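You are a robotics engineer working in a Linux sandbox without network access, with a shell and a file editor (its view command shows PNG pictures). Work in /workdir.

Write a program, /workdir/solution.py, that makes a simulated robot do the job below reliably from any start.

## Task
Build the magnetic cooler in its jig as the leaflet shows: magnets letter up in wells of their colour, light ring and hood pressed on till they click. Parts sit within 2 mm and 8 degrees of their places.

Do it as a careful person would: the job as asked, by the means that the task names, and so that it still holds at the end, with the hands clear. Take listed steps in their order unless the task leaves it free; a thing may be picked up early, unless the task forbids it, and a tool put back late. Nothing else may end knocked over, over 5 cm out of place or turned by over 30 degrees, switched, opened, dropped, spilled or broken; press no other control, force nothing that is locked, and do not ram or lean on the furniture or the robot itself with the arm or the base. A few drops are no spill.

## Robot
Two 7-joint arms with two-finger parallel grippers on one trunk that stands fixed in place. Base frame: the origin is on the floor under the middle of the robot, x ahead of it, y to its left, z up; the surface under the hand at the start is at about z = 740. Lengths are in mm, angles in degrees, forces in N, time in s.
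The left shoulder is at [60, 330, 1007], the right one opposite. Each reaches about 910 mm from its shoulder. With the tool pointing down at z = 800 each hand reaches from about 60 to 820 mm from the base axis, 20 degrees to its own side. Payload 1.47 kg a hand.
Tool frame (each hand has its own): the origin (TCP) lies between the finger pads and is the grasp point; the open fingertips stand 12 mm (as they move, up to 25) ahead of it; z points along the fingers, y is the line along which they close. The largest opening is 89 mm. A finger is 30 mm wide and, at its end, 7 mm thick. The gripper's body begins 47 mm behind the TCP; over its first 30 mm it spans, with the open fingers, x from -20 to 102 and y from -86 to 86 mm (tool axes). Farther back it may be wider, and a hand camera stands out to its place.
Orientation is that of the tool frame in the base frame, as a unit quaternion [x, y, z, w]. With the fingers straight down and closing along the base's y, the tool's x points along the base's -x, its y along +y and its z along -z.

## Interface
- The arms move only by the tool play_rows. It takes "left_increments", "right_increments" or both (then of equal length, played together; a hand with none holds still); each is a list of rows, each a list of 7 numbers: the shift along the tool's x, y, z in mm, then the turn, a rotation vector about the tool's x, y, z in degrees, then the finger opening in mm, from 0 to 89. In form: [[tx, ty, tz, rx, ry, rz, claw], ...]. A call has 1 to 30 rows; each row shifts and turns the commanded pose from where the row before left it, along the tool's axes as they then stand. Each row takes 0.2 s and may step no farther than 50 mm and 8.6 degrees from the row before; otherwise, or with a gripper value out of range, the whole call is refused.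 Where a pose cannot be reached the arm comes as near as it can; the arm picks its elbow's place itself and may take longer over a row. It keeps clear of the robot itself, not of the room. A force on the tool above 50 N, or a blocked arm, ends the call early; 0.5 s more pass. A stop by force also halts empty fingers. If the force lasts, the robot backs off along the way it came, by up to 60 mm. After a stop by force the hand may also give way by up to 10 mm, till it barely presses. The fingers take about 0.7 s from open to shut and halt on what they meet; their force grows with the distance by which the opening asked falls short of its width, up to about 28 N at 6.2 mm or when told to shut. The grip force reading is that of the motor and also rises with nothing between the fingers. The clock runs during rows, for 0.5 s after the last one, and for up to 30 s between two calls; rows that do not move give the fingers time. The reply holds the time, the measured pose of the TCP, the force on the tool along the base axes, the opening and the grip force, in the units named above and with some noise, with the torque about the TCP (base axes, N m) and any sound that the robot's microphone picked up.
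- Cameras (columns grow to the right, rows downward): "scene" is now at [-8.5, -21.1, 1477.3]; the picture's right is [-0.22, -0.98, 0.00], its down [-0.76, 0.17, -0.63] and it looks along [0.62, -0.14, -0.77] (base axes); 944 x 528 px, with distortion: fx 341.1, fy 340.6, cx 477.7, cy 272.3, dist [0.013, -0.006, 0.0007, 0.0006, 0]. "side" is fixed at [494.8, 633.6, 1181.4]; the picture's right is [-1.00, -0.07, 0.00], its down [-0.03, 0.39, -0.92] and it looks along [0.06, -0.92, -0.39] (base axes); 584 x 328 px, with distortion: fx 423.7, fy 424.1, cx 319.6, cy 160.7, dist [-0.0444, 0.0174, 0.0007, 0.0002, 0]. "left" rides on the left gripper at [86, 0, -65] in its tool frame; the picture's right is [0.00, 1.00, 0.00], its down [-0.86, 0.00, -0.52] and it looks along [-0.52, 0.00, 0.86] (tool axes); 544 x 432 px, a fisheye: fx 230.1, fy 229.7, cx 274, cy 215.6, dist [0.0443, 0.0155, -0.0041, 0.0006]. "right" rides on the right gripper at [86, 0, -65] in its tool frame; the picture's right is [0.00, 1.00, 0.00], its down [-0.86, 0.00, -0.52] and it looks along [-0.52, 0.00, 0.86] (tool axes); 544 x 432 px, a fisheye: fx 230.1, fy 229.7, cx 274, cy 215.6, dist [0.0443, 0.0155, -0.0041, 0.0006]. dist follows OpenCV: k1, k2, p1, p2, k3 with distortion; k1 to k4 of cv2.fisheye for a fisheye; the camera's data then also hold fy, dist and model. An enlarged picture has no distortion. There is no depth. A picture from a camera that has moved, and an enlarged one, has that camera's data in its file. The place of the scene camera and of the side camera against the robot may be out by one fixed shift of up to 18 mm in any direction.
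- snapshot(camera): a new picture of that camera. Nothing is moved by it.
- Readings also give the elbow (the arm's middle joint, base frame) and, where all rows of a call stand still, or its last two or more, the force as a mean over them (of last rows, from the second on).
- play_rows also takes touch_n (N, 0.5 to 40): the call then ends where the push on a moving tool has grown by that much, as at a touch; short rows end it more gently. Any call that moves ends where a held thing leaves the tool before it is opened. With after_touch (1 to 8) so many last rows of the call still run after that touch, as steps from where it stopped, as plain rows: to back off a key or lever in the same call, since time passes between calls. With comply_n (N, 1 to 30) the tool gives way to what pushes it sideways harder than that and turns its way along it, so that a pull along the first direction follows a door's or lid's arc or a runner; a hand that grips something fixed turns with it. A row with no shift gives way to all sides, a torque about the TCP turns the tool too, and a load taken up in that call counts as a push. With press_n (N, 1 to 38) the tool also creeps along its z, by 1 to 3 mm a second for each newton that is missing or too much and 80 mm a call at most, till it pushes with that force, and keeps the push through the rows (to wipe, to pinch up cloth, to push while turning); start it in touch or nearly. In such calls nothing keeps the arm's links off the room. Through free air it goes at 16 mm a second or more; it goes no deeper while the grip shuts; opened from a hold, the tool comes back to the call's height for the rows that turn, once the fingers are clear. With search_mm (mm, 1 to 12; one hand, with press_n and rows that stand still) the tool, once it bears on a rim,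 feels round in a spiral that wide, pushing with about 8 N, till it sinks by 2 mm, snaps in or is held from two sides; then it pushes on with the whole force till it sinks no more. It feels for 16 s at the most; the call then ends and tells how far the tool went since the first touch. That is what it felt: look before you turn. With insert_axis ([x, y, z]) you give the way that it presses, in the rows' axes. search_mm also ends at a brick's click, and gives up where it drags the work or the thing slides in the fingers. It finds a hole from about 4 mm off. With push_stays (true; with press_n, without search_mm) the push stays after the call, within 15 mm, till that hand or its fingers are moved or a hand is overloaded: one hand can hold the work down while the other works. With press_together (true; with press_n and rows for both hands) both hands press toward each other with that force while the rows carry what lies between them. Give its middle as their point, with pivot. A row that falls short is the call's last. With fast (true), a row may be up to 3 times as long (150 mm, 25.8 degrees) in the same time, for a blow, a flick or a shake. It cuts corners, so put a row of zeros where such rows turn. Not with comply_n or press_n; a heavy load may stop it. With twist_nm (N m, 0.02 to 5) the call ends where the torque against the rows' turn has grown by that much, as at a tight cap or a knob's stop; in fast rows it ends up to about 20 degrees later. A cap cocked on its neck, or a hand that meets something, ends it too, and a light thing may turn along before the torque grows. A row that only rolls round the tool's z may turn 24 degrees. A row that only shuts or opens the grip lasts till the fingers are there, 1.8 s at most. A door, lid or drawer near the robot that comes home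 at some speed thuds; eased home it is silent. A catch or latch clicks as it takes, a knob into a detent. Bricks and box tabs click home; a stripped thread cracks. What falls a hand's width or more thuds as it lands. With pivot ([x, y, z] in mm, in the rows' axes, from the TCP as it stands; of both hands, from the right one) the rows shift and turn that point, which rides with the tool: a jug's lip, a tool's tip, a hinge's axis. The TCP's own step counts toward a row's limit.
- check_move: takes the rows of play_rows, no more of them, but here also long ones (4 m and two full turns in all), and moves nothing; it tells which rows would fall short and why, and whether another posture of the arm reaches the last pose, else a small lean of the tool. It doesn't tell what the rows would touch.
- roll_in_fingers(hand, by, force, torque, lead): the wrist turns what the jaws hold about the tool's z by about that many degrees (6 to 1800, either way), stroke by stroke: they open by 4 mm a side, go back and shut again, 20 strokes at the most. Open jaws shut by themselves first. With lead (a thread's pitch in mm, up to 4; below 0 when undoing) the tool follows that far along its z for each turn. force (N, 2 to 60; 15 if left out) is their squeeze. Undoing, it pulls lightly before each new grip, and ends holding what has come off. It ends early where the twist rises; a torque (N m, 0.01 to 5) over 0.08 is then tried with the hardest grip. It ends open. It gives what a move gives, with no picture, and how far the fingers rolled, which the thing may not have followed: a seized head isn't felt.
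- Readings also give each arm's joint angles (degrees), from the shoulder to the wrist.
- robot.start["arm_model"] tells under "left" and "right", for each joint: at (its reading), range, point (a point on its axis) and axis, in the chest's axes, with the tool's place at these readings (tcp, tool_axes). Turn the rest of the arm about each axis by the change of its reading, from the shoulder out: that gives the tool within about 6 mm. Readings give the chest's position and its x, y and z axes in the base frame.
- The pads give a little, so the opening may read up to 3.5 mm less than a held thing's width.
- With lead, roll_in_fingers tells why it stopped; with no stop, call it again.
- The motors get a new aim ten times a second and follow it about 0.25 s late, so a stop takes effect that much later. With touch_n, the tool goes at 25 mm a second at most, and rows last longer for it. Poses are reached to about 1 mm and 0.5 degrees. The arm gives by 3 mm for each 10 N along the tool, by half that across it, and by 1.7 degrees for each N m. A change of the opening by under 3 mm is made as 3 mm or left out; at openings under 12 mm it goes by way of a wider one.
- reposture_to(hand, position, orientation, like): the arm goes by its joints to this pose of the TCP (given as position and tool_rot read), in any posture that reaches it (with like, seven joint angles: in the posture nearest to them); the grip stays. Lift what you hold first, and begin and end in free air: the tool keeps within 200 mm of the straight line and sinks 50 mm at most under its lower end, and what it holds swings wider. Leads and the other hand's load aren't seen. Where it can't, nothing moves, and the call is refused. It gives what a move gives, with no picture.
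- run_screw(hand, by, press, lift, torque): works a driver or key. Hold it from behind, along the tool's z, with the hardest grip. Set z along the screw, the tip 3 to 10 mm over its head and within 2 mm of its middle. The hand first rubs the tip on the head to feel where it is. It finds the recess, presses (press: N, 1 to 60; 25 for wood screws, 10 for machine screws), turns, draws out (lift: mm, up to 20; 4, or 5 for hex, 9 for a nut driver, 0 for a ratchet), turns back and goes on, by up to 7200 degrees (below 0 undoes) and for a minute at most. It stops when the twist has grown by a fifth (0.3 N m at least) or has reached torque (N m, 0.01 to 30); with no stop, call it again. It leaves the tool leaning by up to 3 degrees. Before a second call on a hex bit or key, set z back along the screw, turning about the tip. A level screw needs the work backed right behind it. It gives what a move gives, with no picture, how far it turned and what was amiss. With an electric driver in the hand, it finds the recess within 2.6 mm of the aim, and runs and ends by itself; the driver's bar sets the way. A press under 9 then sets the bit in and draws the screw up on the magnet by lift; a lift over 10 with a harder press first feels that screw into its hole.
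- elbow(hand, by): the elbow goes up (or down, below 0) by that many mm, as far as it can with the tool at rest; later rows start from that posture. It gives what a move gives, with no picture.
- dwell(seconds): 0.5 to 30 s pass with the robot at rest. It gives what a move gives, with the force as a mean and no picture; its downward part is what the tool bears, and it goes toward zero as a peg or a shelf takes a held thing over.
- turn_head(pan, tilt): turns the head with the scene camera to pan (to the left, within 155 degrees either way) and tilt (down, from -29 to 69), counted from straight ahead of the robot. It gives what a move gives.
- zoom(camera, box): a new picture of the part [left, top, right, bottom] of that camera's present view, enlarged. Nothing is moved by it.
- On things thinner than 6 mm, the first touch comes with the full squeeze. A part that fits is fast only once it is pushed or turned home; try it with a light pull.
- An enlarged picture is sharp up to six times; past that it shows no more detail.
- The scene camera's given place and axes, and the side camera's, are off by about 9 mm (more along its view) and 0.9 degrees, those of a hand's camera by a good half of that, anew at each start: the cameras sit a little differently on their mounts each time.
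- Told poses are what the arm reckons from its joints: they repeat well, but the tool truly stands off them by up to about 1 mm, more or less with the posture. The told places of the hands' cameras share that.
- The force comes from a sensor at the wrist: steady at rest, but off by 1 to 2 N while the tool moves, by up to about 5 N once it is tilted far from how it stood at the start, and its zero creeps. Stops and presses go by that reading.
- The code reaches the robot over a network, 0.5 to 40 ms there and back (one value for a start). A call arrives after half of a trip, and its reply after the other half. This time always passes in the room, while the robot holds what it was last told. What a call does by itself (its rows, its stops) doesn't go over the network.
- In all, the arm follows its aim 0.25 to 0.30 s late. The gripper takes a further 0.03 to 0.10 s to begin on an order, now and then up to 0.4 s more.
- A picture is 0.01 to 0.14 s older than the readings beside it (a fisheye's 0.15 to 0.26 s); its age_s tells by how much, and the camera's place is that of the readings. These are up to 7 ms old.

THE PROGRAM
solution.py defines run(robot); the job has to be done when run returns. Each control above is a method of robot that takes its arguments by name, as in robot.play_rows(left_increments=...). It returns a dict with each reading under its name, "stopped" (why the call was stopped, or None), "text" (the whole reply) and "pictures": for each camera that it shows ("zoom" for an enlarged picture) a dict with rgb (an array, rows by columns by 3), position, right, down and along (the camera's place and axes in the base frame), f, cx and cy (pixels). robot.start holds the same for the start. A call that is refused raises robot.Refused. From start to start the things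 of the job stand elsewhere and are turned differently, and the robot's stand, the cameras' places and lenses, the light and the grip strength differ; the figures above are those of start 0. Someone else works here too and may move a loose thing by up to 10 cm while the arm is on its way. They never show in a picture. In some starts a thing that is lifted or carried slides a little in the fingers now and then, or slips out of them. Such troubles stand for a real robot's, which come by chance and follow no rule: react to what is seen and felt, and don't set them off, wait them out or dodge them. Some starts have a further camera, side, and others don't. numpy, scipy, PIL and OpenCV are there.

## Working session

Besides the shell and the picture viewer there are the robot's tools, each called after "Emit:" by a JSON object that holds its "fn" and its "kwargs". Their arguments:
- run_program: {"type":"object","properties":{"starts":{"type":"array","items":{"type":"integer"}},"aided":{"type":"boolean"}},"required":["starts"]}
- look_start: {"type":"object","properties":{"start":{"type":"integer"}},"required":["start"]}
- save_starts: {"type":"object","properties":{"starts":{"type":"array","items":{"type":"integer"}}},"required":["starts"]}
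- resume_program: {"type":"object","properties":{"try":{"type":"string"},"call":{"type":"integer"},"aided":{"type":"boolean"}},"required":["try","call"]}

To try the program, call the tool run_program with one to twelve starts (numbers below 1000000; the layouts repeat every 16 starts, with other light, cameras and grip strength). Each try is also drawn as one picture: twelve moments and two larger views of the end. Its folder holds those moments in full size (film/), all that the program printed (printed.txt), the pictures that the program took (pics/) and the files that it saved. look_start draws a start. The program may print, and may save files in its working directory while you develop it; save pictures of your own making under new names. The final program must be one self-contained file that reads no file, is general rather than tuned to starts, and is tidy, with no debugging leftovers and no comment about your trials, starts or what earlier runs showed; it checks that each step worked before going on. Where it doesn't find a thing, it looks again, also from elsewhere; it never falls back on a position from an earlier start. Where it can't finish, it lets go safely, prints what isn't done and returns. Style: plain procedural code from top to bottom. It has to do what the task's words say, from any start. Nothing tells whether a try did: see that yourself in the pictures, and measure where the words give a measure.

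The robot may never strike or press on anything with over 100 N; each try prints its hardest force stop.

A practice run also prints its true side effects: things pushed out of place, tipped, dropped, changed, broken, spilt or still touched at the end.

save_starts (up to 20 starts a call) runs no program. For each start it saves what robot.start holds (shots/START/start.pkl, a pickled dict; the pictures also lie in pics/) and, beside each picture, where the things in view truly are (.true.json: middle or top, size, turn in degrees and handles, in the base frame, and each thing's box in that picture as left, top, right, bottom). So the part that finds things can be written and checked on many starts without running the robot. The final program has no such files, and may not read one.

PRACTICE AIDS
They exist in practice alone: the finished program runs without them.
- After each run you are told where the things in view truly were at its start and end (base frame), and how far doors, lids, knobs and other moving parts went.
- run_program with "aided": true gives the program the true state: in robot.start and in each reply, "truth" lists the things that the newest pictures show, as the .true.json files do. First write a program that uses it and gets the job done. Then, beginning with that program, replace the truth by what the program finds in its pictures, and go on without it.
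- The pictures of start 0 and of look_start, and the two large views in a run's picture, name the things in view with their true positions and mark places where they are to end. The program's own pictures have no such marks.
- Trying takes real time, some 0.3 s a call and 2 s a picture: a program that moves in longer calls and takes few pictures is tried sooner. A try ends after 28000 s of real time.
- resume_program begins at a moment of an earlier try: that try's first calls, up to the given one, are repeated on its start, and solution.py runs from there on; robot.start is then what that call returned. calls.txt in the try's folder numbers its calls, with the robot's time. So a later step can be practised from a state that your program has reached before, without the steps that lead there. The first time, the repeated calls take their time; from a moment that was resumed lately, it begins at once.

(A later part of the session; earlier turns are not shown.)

```bash
cd /workdir && cat src/e_moving.py src/g_inspect.py
```

```text
# ---------------------------------------------------------------- moving about

def surroundings(but=None):
    solids = moved(BENCH, cell["pallet"]) + moved(SHELL["solids"], cell["shell"])
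    for part in cell["parts"]:
        if part is not but:
            solids += moved(part["model"]["solids"], part["pose"])
    return solids


def obstacles(hand, but=None):
    resting_hand = moved([tube(0, 120, -30, 400)], shift(*rest_pose(other(hand))[:3, 3]))
    return surroundings(but) + moved(KEEP_OUT, cell["pallet"]) + resting_hand


def room(pose, points, solids):
    """The least gap between the posed points and the solids; more than 10 mm is not told apart."""
    points = to_world(pose, points)
    middles = np.array([solid["pose"][:3, 3] for solid in solids])
    sizes = length(np.array([solid["half"] for solid in solids]))
    near = cdist(middles, points).min(1) < sizes + 10
    return gap(list(itertools.compress(solids, near)), points).min()


def lowest(pose, points):
    return to_world(pose, points)[:, 2].min()


def within_reach(hand, pose, spare=10):
    return 20 < attitude(hand, pose)[0] < 340 and spare_reach(hand, pose) > spare


def bring_out(hand):
    """One hand works at a time, while the other one rests. With no hand named, both rest."""
    last = cell["working"]
    if last and last != hand:
        travel(last, rest_pose(last))
    cell["working"] = hand


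def travel(hand, goal, claw=None):
    """Goes to a pose in the air: straight if that is clear, or else up, across and down, as low as may be."""
    bring_out(hand)
    claw = cell["claw"][hand] if claw is None else claw
    start, load = cell["aim"][hand], cell["held"]
    points = hand_points(round(max(claw, opening_of(hand))))
    if load:
        points = np.concatenate([points, to_world(load["grip"], load["model"]["points"])])
    else:
        points = np.concatenate([points, hand_points(round(min(claw, opening_of(hand))))])
    solids = obstacles(hand, load)
    middle = to_world(cell["pallet"], -60 * X)
    for inward, height in itertools.product((0, 70, 150), (-99, 36, 50, 65, 150)):
        ends = [shift(z=max(middle[2] + height - lowest(pose, points), 0)) @ pose for pose in (start, goal)]
        across = [shift(*inward * heading(bearing(middle - pose[:3, 3]))) @ pose for pose in ends if inward] + ends[1:]
        poses = way_through(hand, ends[0], across, 12, 12)
        low = length(difference(goal, start)[:2]) > 20 and min(lowest(pose, points) for pose in poses) < middle[2] + 30
        if not low and all(spare_reach(hand, pose) > 0 and room(pose, points, solids) > 3 for pose in poses):
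            break
    else:
        raise Trouble(f"the {hand} hand has no clear way")
    if ends[0][2, 3] > start[2, 3] + 1:
        go(hand, ends[0], step=15)
    go(hand, *across, step=30 if load else 45, claw=claw)
    if ends[1][2, 3] > goal[2, 3] + 0.1 and go(hand, goal, step=5, touch=6):
        raise Trouble(f"the {hand} hand met something on its way down")


def glide(hand, goal, way, stages=(4.5, 3, 1.5, 0)):
    """Feels its way to the goal in stages, steering by the readings. Tells how far it stopped short."""
    def left():
        return way @ difference(goal, measured(hand))[:3]

    for distance in stages:
        if distance < left() - 0.7:
            lag = difference(cell["aim"][hand], measured(hand))
            touched = go(hand, nudged(shift(*-distance * way) @ goal, lag), step=max(0.8, (left() - distance) / 4), touch=3)
            note('   glide', distance, difference(measured(hand), goal), force_on(hand), touched)  #dev
            if touched:
                break
    return left()


def view_pose(hand, point, spin, back, height, leans=(0, 10, 20, 30)):
    """A clear pose, with about that spin, that has the point so far toward the camera and so far ahead of the TCP."""
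    solids = obstacles(hand)
    sideways = heading(bearing(point - cell["shoulder"][hand]) - 90)
    options = itertools.product(range(-300, 301, 20), leans, (0, 20, 40))
    for more_spin, lean, more_height in sorted(options, key=lambda option: abs(option[0]) + 3 * option[1] + 2 * option[2]):
        pose = tool_pose(hand, point, spin + more_spin, lean * sideways) @ shift(-back, 0, -height - more_height)
        if 0 < spin + more_spin < 360 and within_reach(hand, pose) and room(pose, hand_points(WIDE), solids) > 9:
            return pose
    raise Trouble(f"the {hand} hand has no room to look")


def look_at(hand, point, radius, spin, back, height):
    travel(hand, view_pose(hand, point, spin, back, height), WIDE)
    return photograph(hand, point, radius)


# ---------------------------------------------------------------- close looks

def solve_mount(hand, sightings, level_doubt):
    """Sets the camera's mount and the shell's pose so that all sightings of the shell agree."""
    shell = cell["shell"]

    def misfit(numbers):
        mount = NOMINAL_MOUNT @ nudged(np.eye(4), numbers)
        errors = [difference(tool @ mount @ seen, nudged(shell, numbers[6:])) / 0.3 for tool, seen in sightings]
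        return np.r_[np.ravel(errors), numbers / [5, 5, 8, 0.5, 0.5, 0.5, 30, 30, level_doubt, 0.05, 0.05, 10]]

    result = least_squares(misfit, np.zeros(12), loss="soft_l1", f_scale=2)
    cell["mount"][hand] = NOMINAL_MOUNT @ nudged(np.eye(4), result.x)
    cell["shell"] = nudged(shell, result.x[6:])
    note('mount', hand, result.x, np.abs(result.fun).max())  #dev


def feel_jig(hand):
    """The level of the jig's top, felt with the fingertips."""
    middle = cell["shell"][:3, 3]
    away = bearing(middle - cell["shoulder"][hand])
    points = hand_points(14)
    poses = [tool_pose(hand, middle - 47 * heading(away), attitude(hand, rest_pose(hand))[0], lean * heading(away - 90))
             for lean in range(0, 40, 2)]
    pose = next((pose for pose in poses if within_reach(hand, shift(z=60) @ pose)), None)
    if pose is None:
        raise Trouble(f"the {hand} hand doesn't reach the jig")
    pose = shift(*pose[:3, 3] - to_world(pose, tip_reach(14) * Z)) @ pose
    travel(hand, shift(z=24) @ pose, 14)
    for depth, step in ((20, 2.0), (5, 0.5)):
        if not go(hand, shift(z=-depth) @ pose, step=step, touch=2.5):
            raise Trouble("the jig isn't where it was seen")
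        level, pose = lowest(measured(hand), points), cell["aim"][hand]
        note('touch', hand, level)  #dev
        go(hand, shift(z=2.5) @ pose)
    return level


def calibrate(hand):
    """Finds out how the hand's camera sits, from views all round the shell and a touch on the jig."""
    sightings = []
    for spin, back, height in ((320, 80, 120), (320, 0, 70), (230, 0, 65), (140, 0, 65), (140, 70, 80), (230, 70, 110)):
        shell = cell["shell"]
        picture = look_at(hand, shell[:3, 3], 36 if sightings else 55, spin if hand == "right" else 360 - spin, back, height)
        shifts = lattice(10, 1, (-4, 0, 4)) if len(sightings) > 2 else lattice(24, 1, range(-16, 17, 4))
        pose, seen = best_fit(SHELL, [picture], [shell], shifts, (5, 5, 5, 1, 1, 5), tries=3)
        note('cal', hand, seen)  #dev
        if seen > 0.35:
            sightings.append((picture["tool"], inverse(picture["pose"]) @ pose))
            solve_mount(hand, sightings, 1)
    if len(sightings) < 4:
        raise Trouble("the shell isn't where it was seen")
    cell["shell"] = put_at(cell["shell"], [*cell["shell"][:2, 3], feel_jig(hand)])
    solve_mount(hand, sightings, 0.03)
    cell["pallet"][2, 3] = cell["shell"][2, 3] - JIG_HEIGHT


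def resting_poses(model, point, tilts):
    """The ways in which a part may rest at the pallet's level with those tilts."""
    poses, looks = [], model["looks"]
    for tilt in tilts:
        ways = np.linspace(0, 360, max(1, round(36 * np.sin(np.radians(tilt)))), endpoint=False)
        spins = [0]
        if looks and (tilt % 180 == 0 or looks < 90):
            spins = np.linspace(0, looks, max(3, looks // 10), endpoint=False)
        elif looks:
            spins = (-10, 0, 10)
        for way, spin in itertools.product(ways, spins):
            pose = turn(way * Z) @ turn(tilt * X) @ turn(spin * Z)
            poses.append(put_at(pose, [*point[:2], cell["pallet"][2, 3] - lowest(pose, model["points"])]))
    return poses


def facing(pose, picture):
    """The angle under which a picture shows a part's top."""
    return angle_between(pose[:3, 2], picture["pose"][:3, 3] - pose[:3, 3])


def top_is_marked(model, pose, picture, others):
    """Whether the face taken for the top shows a letter or a pocket; None if it is hidden."""
    points = lattice(12, 0.25, [model["height"] / 2 - 1.5])
    points = to_world(pose, points[gap(model["solids"], points) < (-0.9 if model["looks"] else -1.05)] + 1.5 * Z)
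    points = points[~hidden([*others, *picture["fingers"]], points, picture["pose"][:3, 3])]
    if facing(pose, picture) > 66 or len(points) < 6 * model["width"] ** 2:
        return None
    slopes = [length(sample(slope, project(picture, points)[None])) for slope in picture["slopes"]]
    note('marked', facing(pose, picture), np.percentile(np.hypot(*slopes), 96) / picture["grain"])  #dev
    return np.percentile(np.hypot(*slopes), 96) > 4 * picture["grain"]


def right_way_up(hand, part, pose, pictures):
    """A magnet and the block have the same outline either way up; the marks on their top tell."""
    model, others = part["model"], surroundings(part)
    both = [pose, pose @ turn(180 * X)]
    for side in [*both, None]:
        for picture, guess in itertools.product(pictures[::-1], (0, 1)):
            marked = top_is_marked(model, both[guess], picture, others)
            if marked is not None:
                return both[guess if marked else 1 - guess]
        if side is not None:
            spin = (bearing(-side[:3, 2]) - bearing(pose[:3, 3] - cell["shoulder"][hand])) % 360
            pictures.append(look_at(hand, pose[:3, 3], 20, spin, -30, 55))
    raise Trouble(f"can't see which way up the {part['name']} lies")


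def inspect(hand, part):
    """Measures a part's pose from two close views. Tells whether it is there."""
    model, point, others = part["model"], part["pose"][:3, 3], surroundings(part)
    small, pictures = model["width"] < 20, []
    for back, height in ((86, 70), (0, 60)):
        spin = attitude(hand, cell["aim"][hand])[0]
        pictures.append(look_at(hand, point, model["width"] / 2 + 13, spin, back, height))
    doubts = (5, 5, 5, 20, 20, 20)
    fits = [best_fit(model, pictures, [part["pose"]], lattice(3, 0.75, np.arange(-1, 5)), doubts, others, 2)]
    foot = lowest(part["pose"], model["points"]) - cell["pallet"][2, 3]
    levels = [-PALLET_THICKNESS, 0, *(foot + np.arange(-4.5, 7, 1.5) if foot > 3 else [])]
    for tilts in ([0], range(10, 91, 10) if small else range(8, 50, 8)):
        if max(seen for _, seen in fits) < 0.62:
            fits.append(best_fit(model, pictures, resting_poses(model, point, tilts),
                                 lattice(7 * model["step"], model["step"], levels), doubts, others, 3 + len(tilts)))
    pose, seen = max(fits, key=lambda fit: fit[1])
    note('inspect', hand, part['name'], np.array([f[1] for f in fits]), pose[:3, 3], tilt_of(pose), truth(pose))  #dev
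    peek(pictures, model, pose, others, part['name'])  #dev
    if seen < 0.42:
        return False
    if model.get("marked"):
        pose, _ = refine(model, pictures, right_way_up(hand, part, pose, pictures), doubts, others)
    part["pose"] = pose
    return True
```

```bash
cd /workdir && cat src/h_handling.py dev/aids.py dev/e7.py dev/sub.py dev/off.py
```

```text
# ---------------------------------------------------------------- choosing a grasp

def grasps(part, holds, pitches):
    """Ways to hold a part: the part's pose in the tool frame, and its width between the fingers."""
    model, pose = part["model"], part["pose"]
    if model["looks"] == 90:
        yaws = np.arange(0, 360, 90)
    else:
        level_line = np.cross(Z, pose[:3, 2]) if tilt_of(pose) % 180 > 8 else cell["pallet"][:3, 0]
        yaws = bearing(level_line @ pose[:3, :3]) + np.arange(0, 360, 15)
    sides = [(turn(yaw * Z), model["width"]) for yaw in yaws]
    sides += [(turn(yaws[0] * Z) @ turn(way * X), model["height"]) for way in (-90, 90) if len(pitches) > 1]
    for (side, width), pitch in itertools.product(sides, pitches):
        centred = shift(z=model["band"] - model["height"] / 2) @ side @ DOWN @ turn(pitch * Y)
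        axes = (pose @ centred)[2]
        if axes[2] < -0.72 and abs(axes[1]) < 0.3:
            for offset, level in holds:
                yield inverse(centred @ shift(-offset, 0, model["band"] - level - tip_reach(width))), width


def grasp_is_clear(hand, part, grip, width, slack, solids):
    tool = part["pose"] @ inverse(grip)
    margin = slack - 1
    return (within_reach(hand, tool, 14)
            and room(tool, hand_points(width, margin), solids) > 0.5
            and all(room(tool @ shift(z=-back), hand_points(width + 2 * slack, margin), solids) > 0.5 for back in (0, 8, 20)))


def obstacles_round(hand, part):
    """The obstacles, set level with what the part rests on, since the arm's told level wanders a little."""
    foot = lowest(part["pose"], part["model"]["points"]) - cell["pallet"][2, 3]
    error = wrapped(foot, PALLET_THICKNESS)
    return moved(obstacles(hand, part), shift(z=error if abs(error) < 1.5 and foot < 14 else 0))


def free_seats(part):
    """The poses in which a part may end."""
    model, shell = part["model"], cell["shell"]
    places = {"red magnet": WELLS[0::2], "blue magnet": WELLS[1::2]}.get(part["name"], [np.zeros(3)])
    seats = [shell @ shift(*place + (model["seat"] + model["height"] / 2) * Z) for place in places]
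    taken = [each["pose"][:3, 3] for each in cell["parts"] if each["fitted"] and each["name"] == part["name"]]
    return [seat @ turn(yaw * Z) for seat in seats if all(length(seat[:3, 3] - point) > 5 for point in taken)
            for yaw in range(0, 360, model["looks"] or 15)]


def best_seat(hand, part, grip, solids):
    """The seat that suits this grip best, if the fingers have room at any."""
    model, options = part["model"], []
    spin = attitude(hand, part["pose"] @ inverse(grip))[0]
    for seat in free_seats(part):
        tool = shift(z=model.get("drops", -0.7) + 0.7) @ seat @ inverse(grip)
        if within_reach(hand, tool, 8):
            last_spin = attitude(hand, tool)[0]
            options.append((abs(last_spin - spin) + 3 * max(abs(last_spin - 180) - 100, 0), seat, tool))
    for _, seat, tool in sorted(options, key=lambda option: option[0]):
        if room(tool, hand_points(model["width"] + 3), solids) > 0.3:
            return seat
    return None


def plan_fitting(hand, part, luck):
    """A grasp with which this hand can take the part straight to its seat."""
    model, solids, built = part["model"], obstacles_round(hand, part), obstacles(hand, part)
    spin = attitude(hand, cell["aim"][hand])[0]

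    def cost(grasp):
        tool = part["pose"] @ inverse(grasp[0])
        return abs(attitude(hand, tool)[0] - spin) + 300 * abs(tool[2, 1]) + 100 * luck * cell["dice"].random()

    for slack, hold in itertools.product((4, 2), model["holds"]):
        for grip, width in sorted(grasps(part, [hold], [0]), key=cost):
            if grasp_is_clear(hand, part, grip, width, slack, solids):
                if not model["looks"]:
                    squared = turn(-bearing(grip[1]) * Z + 90 * Z)
                    part["pose"], grip = part["pose"] @ inverse(squared), grip @ inverse(squared)
                seat = best_seat(hand, part, grip, built)
                if seat is not None:
                    return dict(grip=grip, width=width, slack=slack, seat=seat)
                break
    return None


def free_spots(hand, part):
    """Places on the pallet with room to put a part down, the handiest first."""
    spots = to_world(cell["pallet"], np.array(list(itertools.product(range(-90, 61, 15), range(-225, 226, 15), [2.0]))))
    solids = surroundings(part)[len(BENCH):] + moved(MAGNET_SEATS, cell["pallet"])
    space = gap(solids, spots) - part["model"]["width"] / 2
    distances = [length(spots[:, :2] - cell["shoulder"][each][:2]) for each in (hand, other(hand))]
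    cost = (length(spots - cell["shell"][:3, 3]) / 10 + length(spots - part["pose"][:3, 3]) / 20 - np.minimum(space, 50)
            + np.maximum(distances[0] - 660, 0) + np.maximum(distances[1] - 660, 0) / 3)
    return [spots[index] - 2 * Z for index in np.argsort(cost) if space[index] > 12]


def plan_moving(hand, part, luck):
    """A grasp and a place to put the part down, as near to upright as one move can get it."""
    model, solids = part["model"], obstacles_round(hand, part)
    holds = [(offset, model["band"] - depth) for offset in (0, -9, 9, -12, 12) for depth in (5, 4, 3, 2, 1)]
    pitches = np.arange(-30, 66, 5)
    attitudes = np.array([DOWN @ turn(pitch * Y) for pitch in pitches])
    options = []
    for grip, width in grasps(part, holds, range(0, 360, 10)):
        tool = part["pose"] @ inverse(grip)
        tilts = np.degrees(np.arccos(np.clip(attitudes[:, 2, :3] @ grip[:3, 2], -1, 1)))
        feet, tips = ((attitudes[:, 2, :3] @ points.T).min(1) for points in (to_world(grip, model["points"]), hand_points(width)))
        falls = np.maximum(feet - tips + 0.7, 0)
        # Let go with a small tilt, a part rights itself; with a large one it ends on its side or on its head.
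        costs = np.where(tilts < 36, tilts, np.where(tilts < 122, 150 + abs(tilts - 90), 500 - tilts)) + 12 * falls + abs(pitches) / 4
        bite = tip_reach(width) - to_world(grip, (model["band"] - model["height"] / 2) * Z)[2]
        cost = (costs.min() + angle_between(tool[:3, 2], -Z) / 3 + 80 * abs(tool[2, 1]) + abs(grip[0, 3]) / 2 + 30 / bite
                + 20 * luck * cell["dice"].random())
        best = costs.argmin()
        options += [(cost + 25 * (slack < 4), grip, width, slack, pitches[best], min(feet[best], tips[best])) for slack in (4, 2)]
    spots, spins = free_spots(hand, part), 180 + np.array([45, 0, -45, 90, -90]) * (1 if hand == "right" else -1)
    clear = (option for option in sorted(options, key=lambda option: option[0]) if grasp_is_clear(hand, part, *option[1:4], solids))
    for _, grip, width, slack, pitch, foot in itertools.islice(clear, 40):
        tool = part["pose"] @ inverse(grip)
        if not can_follow(hand, [tool]):
            continue
        for spot, spin in itertools.product(spots[:24:4], spins):
            last = tool_pose(hand, spot, spin) @ turn(pitch * Y)
            last = shift(*(spot - (last @ grip)[:3, 3])[:2], -foot) @ last
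            if (within_reach(hand, last) and room(shift(z=4) @ last, hand_points(width + 10, 5), solids) > 1
                    and can_follow(hand, [tool, last])):
                note('plan_moving', _, grip[:3, 3], width, slack, pitch, attitude(hand, tool), tilt_of(last @ grip))  #dev
                return dict(grip=grip, width=width, slack=slack, last=last)
    return None


# ---------------------------------------------------------------- handling

def pick(hand, part, plan):
    model, grip, width = part["model"], plan["grip"], plan["width"]
    back = tip_reach(width) - to_world(grip, model["points"])[:, 2].min() + 7
    travel(hand, part["pose"] @ inverse(grip) @ shift(z=-back), width + 2 * plan["slack"])
    picture = photograph(hand, part["pose"][:3, 3], model["width"] / 2 + 8)
    pose, seen = refine(model, [picture], part["pose"], (1, 1, 0.05, 0.1, 0.1, 0.3), surroundings(part))
    note('pick', hand, part['name'], seen, difference(pose, part['pose']), grip[:3, 3], attitude(hand, cell['aim'][hand]))  #dev
    peek([picture], model, pose, surroundings(part), 'pick')  #dev
    if seen < 0.3:
        raise Trouble(f"the {part['name']} is no longer there")
    tool = pose @ inverse(grip)
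    if glide(hand, tool, tool[:3, 2], (3, 1.5, 0)) > 1.5:
        raise Trouble(f"the fingers didn't get round the {part['name']}")
    part["grip"] = inverse(measured(hand)) @ pose
    part["grip"][1, 3] = grip[1, 3]
    cell["held"] = part
    set_fingers(hand, width - SQUEEZE)
    note('  closed', opening_of(hand), cell['reply'][hand + '_grip_force'], force_on(hand))  #dev
    check_hold(hand)


def check_hold(hand):
    if opening_of(hand) < cell["claw"][hand] + 0.45:
        part, cell["held"] = cell["held"], None
        raise Trouble(f"the {part['name']} isn't in the fingers")


def let_go(hand, slack):
    part, cell["held"] = cell["held"], None
    part["pose"] = measured(hand) @ part["grip"]
    set_fingers(hand, min(round(opening_of(hand) + 2 * slack), WIDE))
    go(hand, shift(z=part["model"]["height"] + 4) @ cell["aim"][hand], step=6)


def put_down(hand, last):
    travel(hand, shift(z=14) @ last)
    check_hold(hand)
    glide(hand, shift(z=-2) @ last, -Z, (4, 0))
    let_go(hand, 5)


def sight_held(hand, part):
    """Measures how the part sits in the fingers now."""
    check_hold(hand)
    model, tool = part["model"], measured(hand)
    pose = tool @ part["grip"]
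    picture = photograph(hand, pose[:3, 3], model["width"] / 2 + 8)
    pose, seen = refine(model, [picture], picture["tool"] @ part["grip"], (1, 0.5, 0.15, 0.3, 3, 1), axes=tool[:3, :3])
    grip = inverse(picture["tool"]) @ pose
    note('  held', seen, difference(grip, part['grip']), opening_of(hand))  #dev
    free, fs = refine(model, [picture], pose, (5, 5, 5, 0.3, 10, 1), axes=tool[:3, :3])  #dev
    note('  free', fs, difference(inverse(picture["tool"]) @ free, part['grip']))  #dev
    peek([picture], model, pose, (), 'held')  #dev
    part["grip"] = grip


def sight_assembly(hand):
    """How far the assembly stands off its noted place, as seen by this hand from where it is."""
    picture = photograph(hand, to_world(cell["shell"], 5 * Z), 40)
    pieces = [dict(model=SHELL, pose=cell["shell"])] + [part for part in cell["parts"] if part["fitted"]]
    load = moved(cell["held"]["model"]["solids"], picture["tool"] @ cell["held"]["grip"]) if cell["held"] else []
    fronts = [load + [solid for each in pieces if each is not piece for solid in moved(each["model"]["solids"], each["pose"])]
              for piece in pieces]

    def scene(numbers):
        view = dict(picture, pose=shift(*-numbers) @ picture["pose"])
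        return [(view, piece["model"], piece["pose"], front) for piece, front in zip(pieces, fronts)]

    offset, seen = settle(scene, (1.5, 1.5, 0.7), narrowing(0.9))
    note('  assembly', seen, offset)  #dev
    peek([picture], SHELL, shift(*offset) @ cell['shell'], moved(fronts[0], shift(*offset)), 'assembly')  #dev
    if seen < 0.2:
        raise Trouble("the shell can't be made out")
    return shift(*offset)


def insert(hand, part, seat):
    model = part["model"]
    top = max(to_world(each["pose"], each["model"]["points"])[:, 2].max() for each in
              [dict(model=SHELL, pose=cell["shell"]), *(each for each in cell["parts"] if each["fitted"])])
    hover = model["sinks"] + 5
    travel(hand, shift(z=max(top + 9 - lowest(seat, model["points"]), hover)) @ seat @ inverse(part["grip"]))
    sight_held(hand, part)
    yaws = np.arange(0, model["key"] or 1, model["looks"] or 1) * (1 if attitude(hand, cell["aim"][hand])[0] < 180 else -1)
    for yaw in [*yaws, *yaws[::-1]]:
        turned = seat @ turn(yaw * Z)
        go(hand, shift(z=hover) @ turned @ inverse(part["grip"]), step=3, touch=4)
        sight_held(hand, part)
        goal = sight_assembly(hand) @ turned @ inverse(part["grip"])
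        stages = [*(model["sinks"] + np.array([4.7, 3.3, 1.9])), 0]
        short = glide(hand, shift(z=-1.2) @ goal, -Z, stages) - 1.2
        note('  insert', part['name'], yaw, 'short', short, cell['clicked'], truth(goal @ part['grip'], hand))  #dev
        if short < (model["sinks"] + model.get("drops", 0)) / 2 or model.get("clicks"):
            break
        go(hand, shift(z=4) @ cell["aim"][hand])
    let_go(hand, 1.5)


def press(hand, part, force):
    """Pushes on a part's top with the fingertips."""
    model = part["model"]
    opening = max(model["width"] - 14, 0)
    top = to_world(part["pose"], model["height"] / 2 * Z)
    tool = tool_pose(hand, top + tip_reach(opening) * Z, attitude(hand, cell["aim"][hand])[0])
    travel(hand, shift(z=9) @ tool, opening)
    glide(hand, shift(z=-1.5) @ tool, -Z, (3.5, 0))
    z0 = measured(hand)[2, 3]  #dev
    cell["reply"] = cell["robot"].play_rows(**{hand + "_increments": [[0, 0, 0, 0, 0, 0, opening]] * 12}, press_n=force)
    cell["clicked"] |= "click" in cell["reply"]["text"]
    cell["aim"][hand] = put_at(cell["aim"][hand], measured(hand)[:3, 3])
    note('  press', part['name'], z0 - tool[2, 3], measured(hand)[2, 3] - z0, cell['reply']['text'][:400])  #dev
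    go(hand, shift(z=20) @ cell["aim"][hand], step=8)


np.set_printoptions(precision=2,suppress=True,linewidth=250)
_log=open('log.txt','w',buffering=1);_n=[0];_truth={}
def note(*a):
    print(f"{cell['reply'].get('time',0):6.1f}",*[round(float(x),2) if isinstance(x,(float,np.floating)) else x for x in a],file=_log)
def truth(pose,hand=None):
    if 'truth' not in cell['robot'].start: return ''
    T=[t for t in cell['robot'].snapshot(camera=hand or cell['working'])['truth'] if 'centre' in t and t['name'] not in('cooler shell','cooler pallet')]
    if not T: return 'no truth'
    t=min(T,key=lambda t:length(t['centre']-pose[:3,3]))
    return f"TRUE {t['name']} {t['centre']} T{t['tilt']} Y{t['yaw']} {t['foot_top_z']}"
def peek(pictures,model,pose,others,tag,size=360):
    for pic in pictures:
        P,n=traced(pic,model,pose,others)
        im=(255*(pic['rgb']/255)**.7).astype(np.uint8)
        if len(P)>2:
            uv=project(pic,to_world(pose,P))
            s=size/(np.ptp(uv,axis=0).max()*1.1+40);lo=(uv.min(0)+uv.max(0))/2-size/s/2
            im=cv2.warpAffine(im,np.array([[s,0,-lo[0]*s],[0,s,-lo[1]*s]]),(size,size),flags=cv2.INTER_CUBIC)
            for u in (uv-lo)*s: cv2.circle(im,tuple(np.round(u*8).astype(int)),7,(255,0,255),-1,cv2.LINE_AA,3)
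        else: im=cv2.resize(im,(size,size))
        cv2.putText(im,f"{cell['reply']['time']:.0f} {tag}",(3,14),0,.5,(255,255,0),1,cv2.LINE_AA)
        _n[0]+=1;cv2.imwrite(f"k{int(cell['reply']['time']):04d}_{_n[0]:03d}_{tag.split()[-1]}.jpg",im[:,:,::-1])


def run(robot):
    st=robot.start
    cell.update(robot=robot,reply=st,clicked=False,lens={h:st['pictures'][h] for h in HANDS},mount={h:NOMINAL_MOUNT for h in HANDS},claw={h:WIDE for h in HANDS},held=None,working=None,parts=[],dice=np.random.default_rng(0))
    cell['shoulder']={h:np.array(st['chest position'])+np.array(st['arm_model'][h]['point'][0])@np.array(st['chest axes']) for h in HANDS}
    cell['aim']={h:measured(h) for h in HANDS}
    for h in HANDS: reposture(h,rest_pose(h))
    robot.turn_head(pan=0,tilt=50)
    def survey():
        bring_out(None)
        r=robot.snapshot(camera='scene');tr=r['truth'];im=r['pictures']['scene']['rgb'].astype(float)
        cell['parts']=[p for p in cell['parts'] if p['fitted']]
        for t in tr:
            n=t['name']
            if n=='disc magnet':
                d=r['pictures']['scene'];q=to_local(camera_pose(d),np.array(t['centre']));u=(d['f']*q[:2]/q[2]+[d['cx'],d['cy']]).astype(int);c=im[u[1]-11:u[1]+12,u[0]-11:u[0]+12].reshape(-1,3);c=c[c[:,2]>.85*c[:,1]];n='red magnet' if (c[:,0]/(c[:,1]+5)).max()>1.25 else 'blue magnet'
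            if n in PARTS and not any(p['fitted'] and p['model'] is PARTS[n] and length(p['pose'][:3,3]-t['centre'])<4 for p in cell['parts']):
                cell['parts'].append(dict(name=n,model=PARTS[n],pose=shift(*t['centre']),fitted=False))
        return tr
    T={t['name']:t for t in st['truth']+survey()}
    cell['pallet']=shift(*T['cooler pallet']['centre']);cell['shell']=put_at(turn(-90*Z),T['cooler shell']['centre'])
    for h in HANDS: calibrate(h)
    for name in ['red magnet']*3+['blue magnet']*3+list(PARTS)[2:]:
        cell['clicked']=False;fails=0
        for attempt in range(7):
          try:
            c=[p for p in cell['parts'] if p['name']==name and not p['fitted']]
            if not c: survey();continue
            part=min(c,key=lambda p:length(p['pose'][:3,3]-cell['shell'][:3,3]))
            def far(h): 
                a,b=[length(p[:2,3]-cell['shoulder'][h][:2]) for p in(part['pose'],cell['shell'])]
                return max(a,b)-80*(h==cell['working']) if max(a,b)<700 else 1000+a
            hand=min(HANDS,key=far)
            if not inspect(hand,part): survey();continue
            seat=min(free_seats(part),key=lambda s:length(difference(part['pose'],s)*[1,1,1,.1,.1,.1]))
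            err=difference(part['pose'],seat)
            if length(err[:2])<3:
                cell['parts'].remove(part) if 0 else 0
                err=difference(part['pose'],sight_assembly(hand)@seat)
                note('AT SEAT',name,err)
                if part['model'].get('clicks') and not cell['clicked'] and attempt<3: press(hand,part,38);continue
                if err[2]<1 and length(err[:2])<1.2:
                    part['fitted']=True;part['pose']=seat;print(name,err,attempt);break
            plan=plan_fitting(hand,part,fails) or plan_moving(hand,part,fails)
            if not plan: print('no plan',name);break
            pick(hand,part,plan)
            if 'seat' in plan: insert(hand,part,plan['seat'])
            else: put_down(hand,plan['last'])
          except Trouble as e:
            fails+=1
            print(name,e);note('TROUBLE',e)
            h=cell['working']
            if cell['held']: go(h,shift(z=-60)@cell['aim'][h],step=3,touch=3);let_go(h,3)
            go(h,shift(z=30)@cell['aim'][h],step=10)
        else: print('FAILED',name)
    bring_out(None)
def sub(f,a,b):
    f='/workdir/src/'+f if '/' not in f else f
    s=open(f).read(); assert s.count(a)==1,(f,a,s.count(a)); open(f,'w').write(s.replace(a,b))
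def func(f,name,new):
    import re
    f='/workdir/src/'+f; s=open(f).read()
    m=re.search(r'^def '+name+r'\(.*?(?=^\S|\Z)'.replace('.*?','[^\n]*\n.*?'),s,re.S|re.M); assert m,name
    tail='\n\n\n' if m.end()<len(s) else '\n'
    open(f,'w').write(s[:m.start()]+(new.strip('\n')+tail if new else '')+s[m.end():])
import glob,json,time,pickle,sys
for f in sorted(glob.glob('/workdir/src/*.py')): exec(compile(open(f).read(),f,'exec'))
np.set_printoptions(precision=2,suppress=True,linewidth=200)
cell.update(mount={h:NOMINAL_MOUNT for h in HANDS},reply={'left_opening':88,'right_opening':88})
def raw(f):
    d=json.load(open(f[:-4]+'.json')); d['rgb']=cv2.imread(f)[:,:,::-1].copy();return d
def zooms(run): return sorted(glob.glob(f'/workdir/runs/{run:03d}_*/pics/*zoom.png'))
def show(pic,model,pose,size=600,others=(),pad=10,gamma=.7):
    P,n=traced(pic,model,pose,others)
    if len(P)<2: return cv2.resize(pic['rgb'].astype(np.uint8),(size,size))[:,:,::-1].copy()
    uv=project(pic,to_world(pose,P))
    s=size/(np.ptp(uv,axis=0).max()+2*pad);lo=(uv.min(0)+uv.max(0))/2-size/s/2
    im=cv2.warpAffine((255*(pic['rgb']/255)**gamma).astype(np.uint8),np.array([[s,0,-lo[0]*s],[0,s,-lo[1]*s]]),(size,size),flags=cv2.INTER_CUBIC)
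    for u in (uv-lo)*s: cv2.circle(im,tuple(np.round(u*8).astype(int)),8,(255,0,255),-1,cv2.LINE_AA,3)
    return im[:,:,::-1].copy()
def sheet(ims,cols,f='/tmp/a.png'):
    ims=list(ims)
    while len(ims)%cols: ims.append(ims[0]*0)
    cv2.imwrite(f,np.vstack([np.hstack(ims[i:i+cols]) for i in range(0,len(ims),cols)]))
import re
def load(run,start=None):
    d=glob.glob(f'/workdir/runs/{run:03d}_start{"*" if start is None else start}')[0];L=open(d+'/log.txt').read().split('\n')
    for l in L:
        m=re.search(r'mount (\w+) \[(.*)\]',l)
        if m: cell['mount'][m[1]]=NOMINAL_MOUNT@nudged(np.eye(4),np.array(m[2].split(),float))
    T=np.array([float(l.split()[1]) for l in open(d+'/calls.txt') if 'zoom' in l]);F=sorted(glob.glob(d+'/pics/*zoom.png'),key=lambda f:int(f.split('/')[-1].split('_')[0]))
    def pic(t,h,k=0,o=88):
        cell['reply'][h+'_opening']=o;return picture_of(raw(F[np.searchsorted(T,t)+k]),h)
    return L,pic
```

View /workdir/start0/pics/000_scene.png

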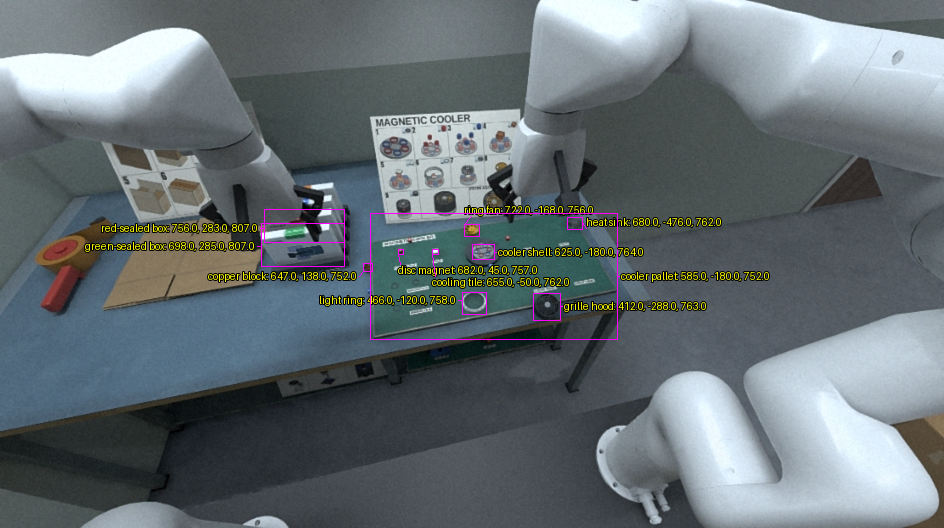

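```bash
cd /workdir && cat dev/c3.py dev/s1.py dev/e9.py; ls runs/018_start2 | head -20; tail -40 runs/018_start2/log.txt | cut -c1-260; cat shots/0/pics/000_scene.true.json | head -c 2500
```

```text
from off import *
from scipy.optimize import least_squares
def dataset(d):
    log,tr=pickle.load(open(d+'/log.pkl','rb'));fs=iter(sorted(glob.glob(d+'/pics/*zoom.png')))
    return [(t,h,P,None if t=='touch' else next(fs)) for t,h,P in log],tr
if __name__=='__main__':
  for d in sorted(glob.glob('../runs/%s_*'%sys.argv[1])):
    log,tr=dataset(d);M={}
    for h in HANDS:
        cell['mount'][h]=NOMINAL_MOUNT
        L=[l for l in log if l[0]=='cal' and l[1]==h];z=[l[2] for l in log if l[0]=='touch' and l[1]==h];z=z[0] if z else 764
        pics=[picture_of(raw(l[3]),h) for l in L]
        g=put_at(turn(-90*Z),[*L[0][2][:2],z])
        fits=[best_fit(SHELL,[p],[(g,lattice(14,1,(-8,-4,0,4,8)))],(5,5,5,1,1,5),tries=2)[0] for p in pics]
        def res(x):
            m=NOMINAL_MOUNT@nudged(np.eye(4),x[:6])
            return np.r_[np.hstack([difference(p['tool']@m@inverse(p['pose'])@q,nudged(g,x[6:]))/.2 for p,q in zip(pics,fits)]),x[:6]/[6,6,6,.6,.6,.6],x[8]/.05,x[9:11]/.1]
        r=least_squares(res,np.zeros(12));e=r.fun[:36].reshape(6,6)*.2
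        print(d[-8:],h,round(z,2),r.x,'rms',np.sqrt((e**2).mean(0)),round(pics[0]['grain'],2))
        M[h]=NOMINAL_MOUNT@nudged(np.eye(4),r.x[:6])
    pickle.dump(M,open(d+'/mount.pkl','wb'))
from c3 import *
ims=[]
for d in sorted(glob.glob('../runs/009_*')):
    log,tr=dataset(d);cell['mount']=pickle.load(open(d+'/mount.pkl','rb'))
    L=[l for l in log if l[0]=='survey'];C=np.mean([l[2] for l in L],0)
    xs,ys=np.arange(-210,210,.8),np.arange(-370,370,.8)
    G=C+np.stack(np.broadcast_arrays(-xs[:,None],-ys[None],0),-1);mos=np.zeros(G.shape,np.uint8);best=np.full(G.shape[:2],1e9)
    for l in L:
        p=picture_of(raw(l[3]),l[1]);uv=project(p,G);dd=length(G-l[2]);ok=in_frame(p,uv)&(dd<best)
        mos[ok]=sample(p['rgb'],uv)[ok];best[ok]=dd[ok]
        o=f"{d[-3:]} {l[1][0]} f{p['f']:.0f} med{np.median(p['rgb'].reshape(-1,3),0).astype(int)} "
        for t in tr:
            if t.get('size',[99])[0]<70 and np.abs(np.array(t['centre'])-l[2])[:2].max()<100 and t['name'].split()[1] in('magnet','block','fan','tile'):
                P=np.array([np.array(t['centre'])+4.8*heading(a)+t['size'][2]/2*Z for a in range(0,360,20)])
                o+=t['name'].split()[1][0]+str(np.median(sample(p['rgb'],project(p,P)[None])[0],0).astype(int))
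        print(o)
    ims.append(mos[:,:,::-1])
sheet(ims,2)


def run(robot):
    st=robot.start
    cell.update(robot=robot,reply=st,clicked=False,lens={h:st['pictures'][h] for h in HANDS},mount={h:NOMINAL_MOUNT for h in HANDS},claw={h:WIDE for h in HANDS},held=None,working=None,parts=[],dice=np.random.default_rng(0))
    cell['shoulder']={h:np.array(st['chest position'])+np.array(st['arm_model'][h]['point'][0])@np.array(st['chest axes']) for h in HANDS}
    cell['aim']={h:measured(h) for h in HANDS}
    for h in HANDS: reposture(h,rest_pose(h))
    robot.turn_head(pan=0,tilt=50)
    def survey():
        bring_out(None)
        r=robot.snapshot(camera='scene');tr=r['truth'];im=r['pictures']['scene']['rgb'].astype(float)
        cell['parts']=[p for p in cell['parts'] if p['fitted']]
        for t in tr:
            n=t['name']
            if n=='disc magnet':
                d=r['pictures']['scene'];q=to_local(camera_pose(d),np.array(t['centre']));u=(d['f']*q[:2]/q[2]+[d['cx'],d['cy']]).astype(int);c=im[u[1]-11:u[1]+12,u[0]-11:u[0]+12].reshape(-1,3);c=c[c[:,2]>.85*c[:,1]];n='red magnet' if (c[:,0]/(c[:,1]+5)).max()>1.25 else 'blue magnet'
            if n in PARTS and not any(p['fitted'] and p['model'] is PARTS[n] and length(p['pose'][:3,3]-t['centre'])<4 for p in cell['parts']):
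                cell['parts'].append(dict(name=n,model=PARTS[n],pose=shift(*t['centre']),fitted=False))
        return tr
    T={t['name']:t for t in st['truth']+survey()}
    cell['pallet']=shift(*T['cooler pallet']['centre']);cell['shell']=put_at(turn(-90*Z),T['cooler shell']['centre'])
    h='left';calibrate(h);S=cell['shell'][:3,3].copy()
    for name,P,tests in(('magnet',[475,267,757],((0,6,0),(0,6.8,0),(0,7.5,0),(11.5,5,0),(12.5,5,0),(13.3,5,0),(14,5,0),(-12.5,5,0),(-13.5,5,0))),('block',[551,137,758],((0,7.2,0),(0,8,0),(0,8.6,0),(0,9.2,0))),('tile',[555,100,762],((0,0,0),(0,.6,0),(0,1.2,0)))):
      part=min([p for p in cell['parts'] if name in p['name']],key=lambda p:length(p['pose'][:3,3]-P))
      for off,lev,_ in tests:
        if not inspect(h,part): break
        sp=attitude(h,cell['aim'][h])[0]
        grip,w=min(grasps(part,[(off,lev)],[0]),key=lambda g:abs(attitude(h,part['pose']@inverse(g[0]))[0]-sp))
        try: pick(h,part,dict(grip=grip,width=w,slack=3))
        except Trouble as e: note(e)
        a=(opening_of(h),cell['reply'][h+'_grip_force'],force_on(h)[2].item());set_fingers(h,w-7)
        note('GRIP',name,off,lev,'x',part['grip'][0,3],'depth',tip_reach(w)-part['grip'][2,3]+part['model']['height']/2,'tip level',measured(h)[2,3]-tip_reach(w),a,opening_of(h),cell['reply'][h+'_grip_force'],force_on(h)[2])
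        cell['held']=None;set_fingers(h,w+8);go(h,shift(z=20)@cell['aim'][h])
calls.txt
film
film.png
k0046_001_magnet.jpg
k0046_002_magnet.jpg
k0051_003_pick.jpg
k0066_004_magnet.jpg
k0066_005_magnet.jpg
k0071_006_pick.jpg
k0087_007_magnet.jpg
k0087_008_magnet.jpg
k0091_009_pick.jpg
k0105_010_magnet.jpg
k0105_011_magnet.jpg
k0109_012_pick.jpg
k0122_013_magnet.jpg
k0122_014_magnet.jpg
k0127_015_pick.jpg
k0141_016_magnet.jpg
k0141_017_magnet.jpg
 122.9 inspect left blue magnet [0.9] [473.7  266.74 756.83] 0.23 TRUE disc magnet [474.0, 267.0, 757.0] T0 Y-164.0 [752.0, 762.0]
 122.9 marked 30.88 58.62
 127.4 pick left blue magnet 0.95 [ 0.44 -0.19  0.   -0.01  0.01 -0.  ] [12.5   0.   25.02] (np.float64(295.2234278126266), array([-0.21, -0.04,  0.  ]))
 129.5    glide 3 [-0.16 -0.38  2.89 -0.27  0.15  0.11] [-0.1  0.1  0.1] False
 130.7    glide 1.5 [-0.06  0.42  1.79  0.21 -0.36 -0.46] [ 0.2 -0.1 -0.3] False
 132.1    glide 0 [ 0.74 -0.28 -0.61  0.14  0.12  0.11] [ 0.2 -0.4 -0.2] False
 134.0   closed 12.2 16.7 [ 0.1 -0.3 -0.1]
 135.0 GRIP magnet 12.5 5 x 12.89 depth 5.57 tip level 756.28 (12.2, 16.7, -0.1) 12.2 28.0 0.1
 141.1 inspect left blue magnet [0.85] [474.07 267.45 758.  ] 0.19 TRUE disc magnet [475.0, 267.0, 757.0] T0 Y-164.0 [752.0, 762.0]
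 141.1 marked 30.89 56.06
 145.0 pick left blue magnet 0.92 [ 0.21  0.44 -0.01 -0.01  0.01 -0.  ] [13.3   0.   25.02] (np.float64(309.99404641933893), array([-0.08, -0.18,  0.  ]))
 147.1    glide 3 [ 0.83  0.78  2.76 -0.34  0.27  0.1 ] [0.4 0.1 0.3] False
 148.5    glide 1.5 [-0.37 -0.32  1.76  0.3  -0.23 -0.41] [ 0.1 -0.2 -0.1] False
 149.9    glide 0 [-0.27 -0.42 -0.24 -0.34  0.27  0.25] [ 0.5 -0.3  0.3] False
 151.3   closed 12.2 17.1 [ 0.1 -0.2  0.2]
 152.2 GRIP magnet 13.3 5 x 13.59 depth 5.28 tip level 757.78 (12.2, 17.1, 0.2) 12.2 27.6 0.3
 158.7 inspect left blue magnet [0.89] [473.85 266.84 757.16] 0.15 TRUE disc magnet [474.0, 267.0, 757.0] T0 Y-163.0 [752.0, 762.0]
 158.7 marked 30.93 57.05
 162.6 pick left blue magnet 0.94 [-0.16 -0.16  0.   -0.01  0.01 -0.  ] [14.    0.   25.02] (np.float64(295.38399161014183), array([-0.12, -0.09,  0.  ]))
 164.7    glide 3 [ 0.32 -0.    2.07 -0.03  0.07 -0.05] [ 0.  -0.1  0.1] False
 166.1    glide 0 [-0.28 -0.    0.27 -0.03  0.07 -0.05] [ 0.3 -0.5  0.1] False
 167.5   closed 12.2 16.8 [ 0.2 -0.4  0.1]
 168.4 GRIP magnet 14 5 x 13.94 depth 4.73 tip level 757.48 (12.2, 16.8, 0.1) 12.2 27.9 0.2
 174.5 inspect left blue magnet [0.88] [473.02 266.85 757.11] 0.14 TRUE disc magnet [473.0, 267.0, 757.0] T0 Y-163.0 [752.0, 762.0]
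 174.5 marked 30.85 56.57
 180.0 pick left blue magnet 0.89 [-0.1  -0.02 -0.   -0.02  0.   -0.  ] [-12.5    0.    25.02] (np.float64(307.3377615736172), array([-0.04, -0.12,  0.  ]))
 182.2    glide 3 [0.28 0.02 2.89 0.   0.03 0.16] [ 0.2 -0.3  0.2] False
 183.3    glide 1.5 [ 0.28 -0.08  1.39  0.01  0.03 -0.41] [ 0.1 -0.3 -0.2] False
 184.5    glide 0 [-0.82 -0.08  0.19  0.    0.03  0.1 ] [ 0.2 -0.3  0.1] False
 185.9   closed 11.5 18.6 [-0.5  0.   2.8]
 186.9 GRIP magnet -12.5 5 x -12.85 depth 4.81 tip level 757.38 (11.5, 18.6, 2.8) 11.5 27.2 0.3
 194.9 inspect left blue magnet [0.91] [472.42 266.3  757.03] 0.2 TRUE disc magnet [473.0, 266.0, 757.0] T0 Y-162.0 [752.0, 762.0]
 194.9 marked 31.05 59.9
 198.7 pick left blue magnet 0.92 [ 0.06 -0.12  0.   -0.02  0.01 -0.  ] [-13.5   -0.    25.02] (np.float64(292.0087536906677), array([-0.18, -0.01,  0.  ]))
 200.9    glide 3 [ 0.42  0.09  3.    0.13  0.09 -0.14] [ 0.5 -0.4  0.2] False
 202.1    glide 1.5 [-0.48 -0.31  1.9  -0.06 -0.34  0.37] [ 0.3 -0.6  0.2] False
 203.4    glide 0 [ 0.22 -0.41 -0.2   0.13  0.09 -0.14] [ 0.4 -0.2  0.4] False
 205.4   closed 12.2 16.8 [ 0.2 -0.1  0.3]
 206.3 GRIP magnet -13.5 5 x -13.11 depth 5.24 tip level 756.68 (12.2, 16.8, 0.3) 12.2 27.9 0.5
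 213.4 inspect left copper block [0.66] [550.75 137.23 757.95] 0.38 TRUE copper block [551.0, 137.0, 758.0] T0 Y-106.0 [752.0, 763.0]
{"time_s": 0.0, "things": [{"name": "disc magnet", "centre": [718.0, 15.0, 757.0], "size": [12.0, 12.0, 10.0], "yaw": 57.0, "tilt": 0, "foot_top_z": [752.0, 762.0]}, {"name": "disc magnet", "centre": [571.0, -189.0, 757.0], "size": [12.0, 12.0, 10.0], "yaw": -19.0, "tilt": 0, "foot_top_z": [752.0, 762.0]}, {"name": "disc magnet", "centre": [663.0, -263.0, 757.0], "size": [12.0, 12.0, 10.0], "yaw": -176.0, "tilt": 0, "foot_top_z": [752.0, 762.0]}, {"name": "disc magnet", "centre": [568.0, 135.0, 746.0], "size": [12.0, 12.0, 10.0], "yaw": 0.0, "tilt": 90, "foot_top_z": [739.0, 753.0]}, {"name": "disc magnet", "centre": [682.0, 45.0, 757.0], "size": [12.0, 12.0, 10.0], "yaw": 138.0, "tilt": 0, "foot_top_z": [752.0, 762.0], "box": [398, 249, 403, 254]}, {"name": "disc magnet", "centre": [526.0, -149.0, 757.0], "size": [12.0, 12.0, 10.0], "yaw": -109.0, "tilt": 0, "foot_top_z": [752.0, 762.0]}, {"name": "copper block", "centre": [647.0, 138.0, 752.0], "size": [18.0, 18.0, 12.0], "yaw": 143.0, "tilt": 42, "foot_top_z": [740.0, 765.0], "box": [363, 263, 372, 271]}, {"name": "cooling tile", "centre": [655.0, -50.0, 762.0], "size": [15.0, 15.0, 4.0], "yaw": -90.0, "tilt": 0, "foot_top_z": [760.0, 764.0], "box": [432, 249, 438, 254]}, {"name": "heat sink", "centre": [680.0, -476.0, 762.0], "size": [44.0, 44.0, 21.0], "yaw": -9.0, "tilt": 0, "foot_top_z": [752.0, 773.0], "box": [567, 217, 582, 229]}, {"name": "ring fan", "centre": [722.0, -168.0, 756.0], "size": [44.0, 44.0, 8.0], "yaw": 161.0, "tilt": 0, "foot_top_z": [752.0, 760.0], "box": [464, 224, 479, 236]}, {"name": "light ring", "centre": [466.0, -120.0, 758.0], "size": [60.0, 60.0, 12.0], "yaw":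 -14.0, "tilt": 0, "foot_top_z": [752.0, 764.0], "box": [462, 292, 486, 314]}, {"name": "grille hood", "centre": [412.0, -288.0, 763.0], "size": [60.0, 60.0, 28.0], "yaw": 150.0, "tilt": 18, "foot_top_z": [737.0, 789.0], "box": [533, 293, 560, 320]}, {"name": "green-sealed box", "centre": [698.0, 285.0, 807.0], "size": [165.0, 25.0, 126.0], "yaw": -90.0, "tilt": 0, "foot_top_z": [744.0, 870.0], "box": [261, 223, 344, 266]}, {"name": "cooler pallet", "centre": [585.0, -180.0, 752.0], "size": [620.0, 320.0, 24.0], "yaw": -90.0, "tilt": 0, "foot_top_z": [740.0, 764.0], "box": [370, 213, 617, 339]}, {"name": "cooler shell", "centre": [625.0, -180.0, 764.0], "size": [60.0, 60.0, 8.0], "yaw": -90.0, "tilt": 0, "foot_top_z": [760.0, 768.0], "box": [472, 244, 494, 259]}, {"name": "red-sealed box", "centre": [756.0, 283.0, 807
```

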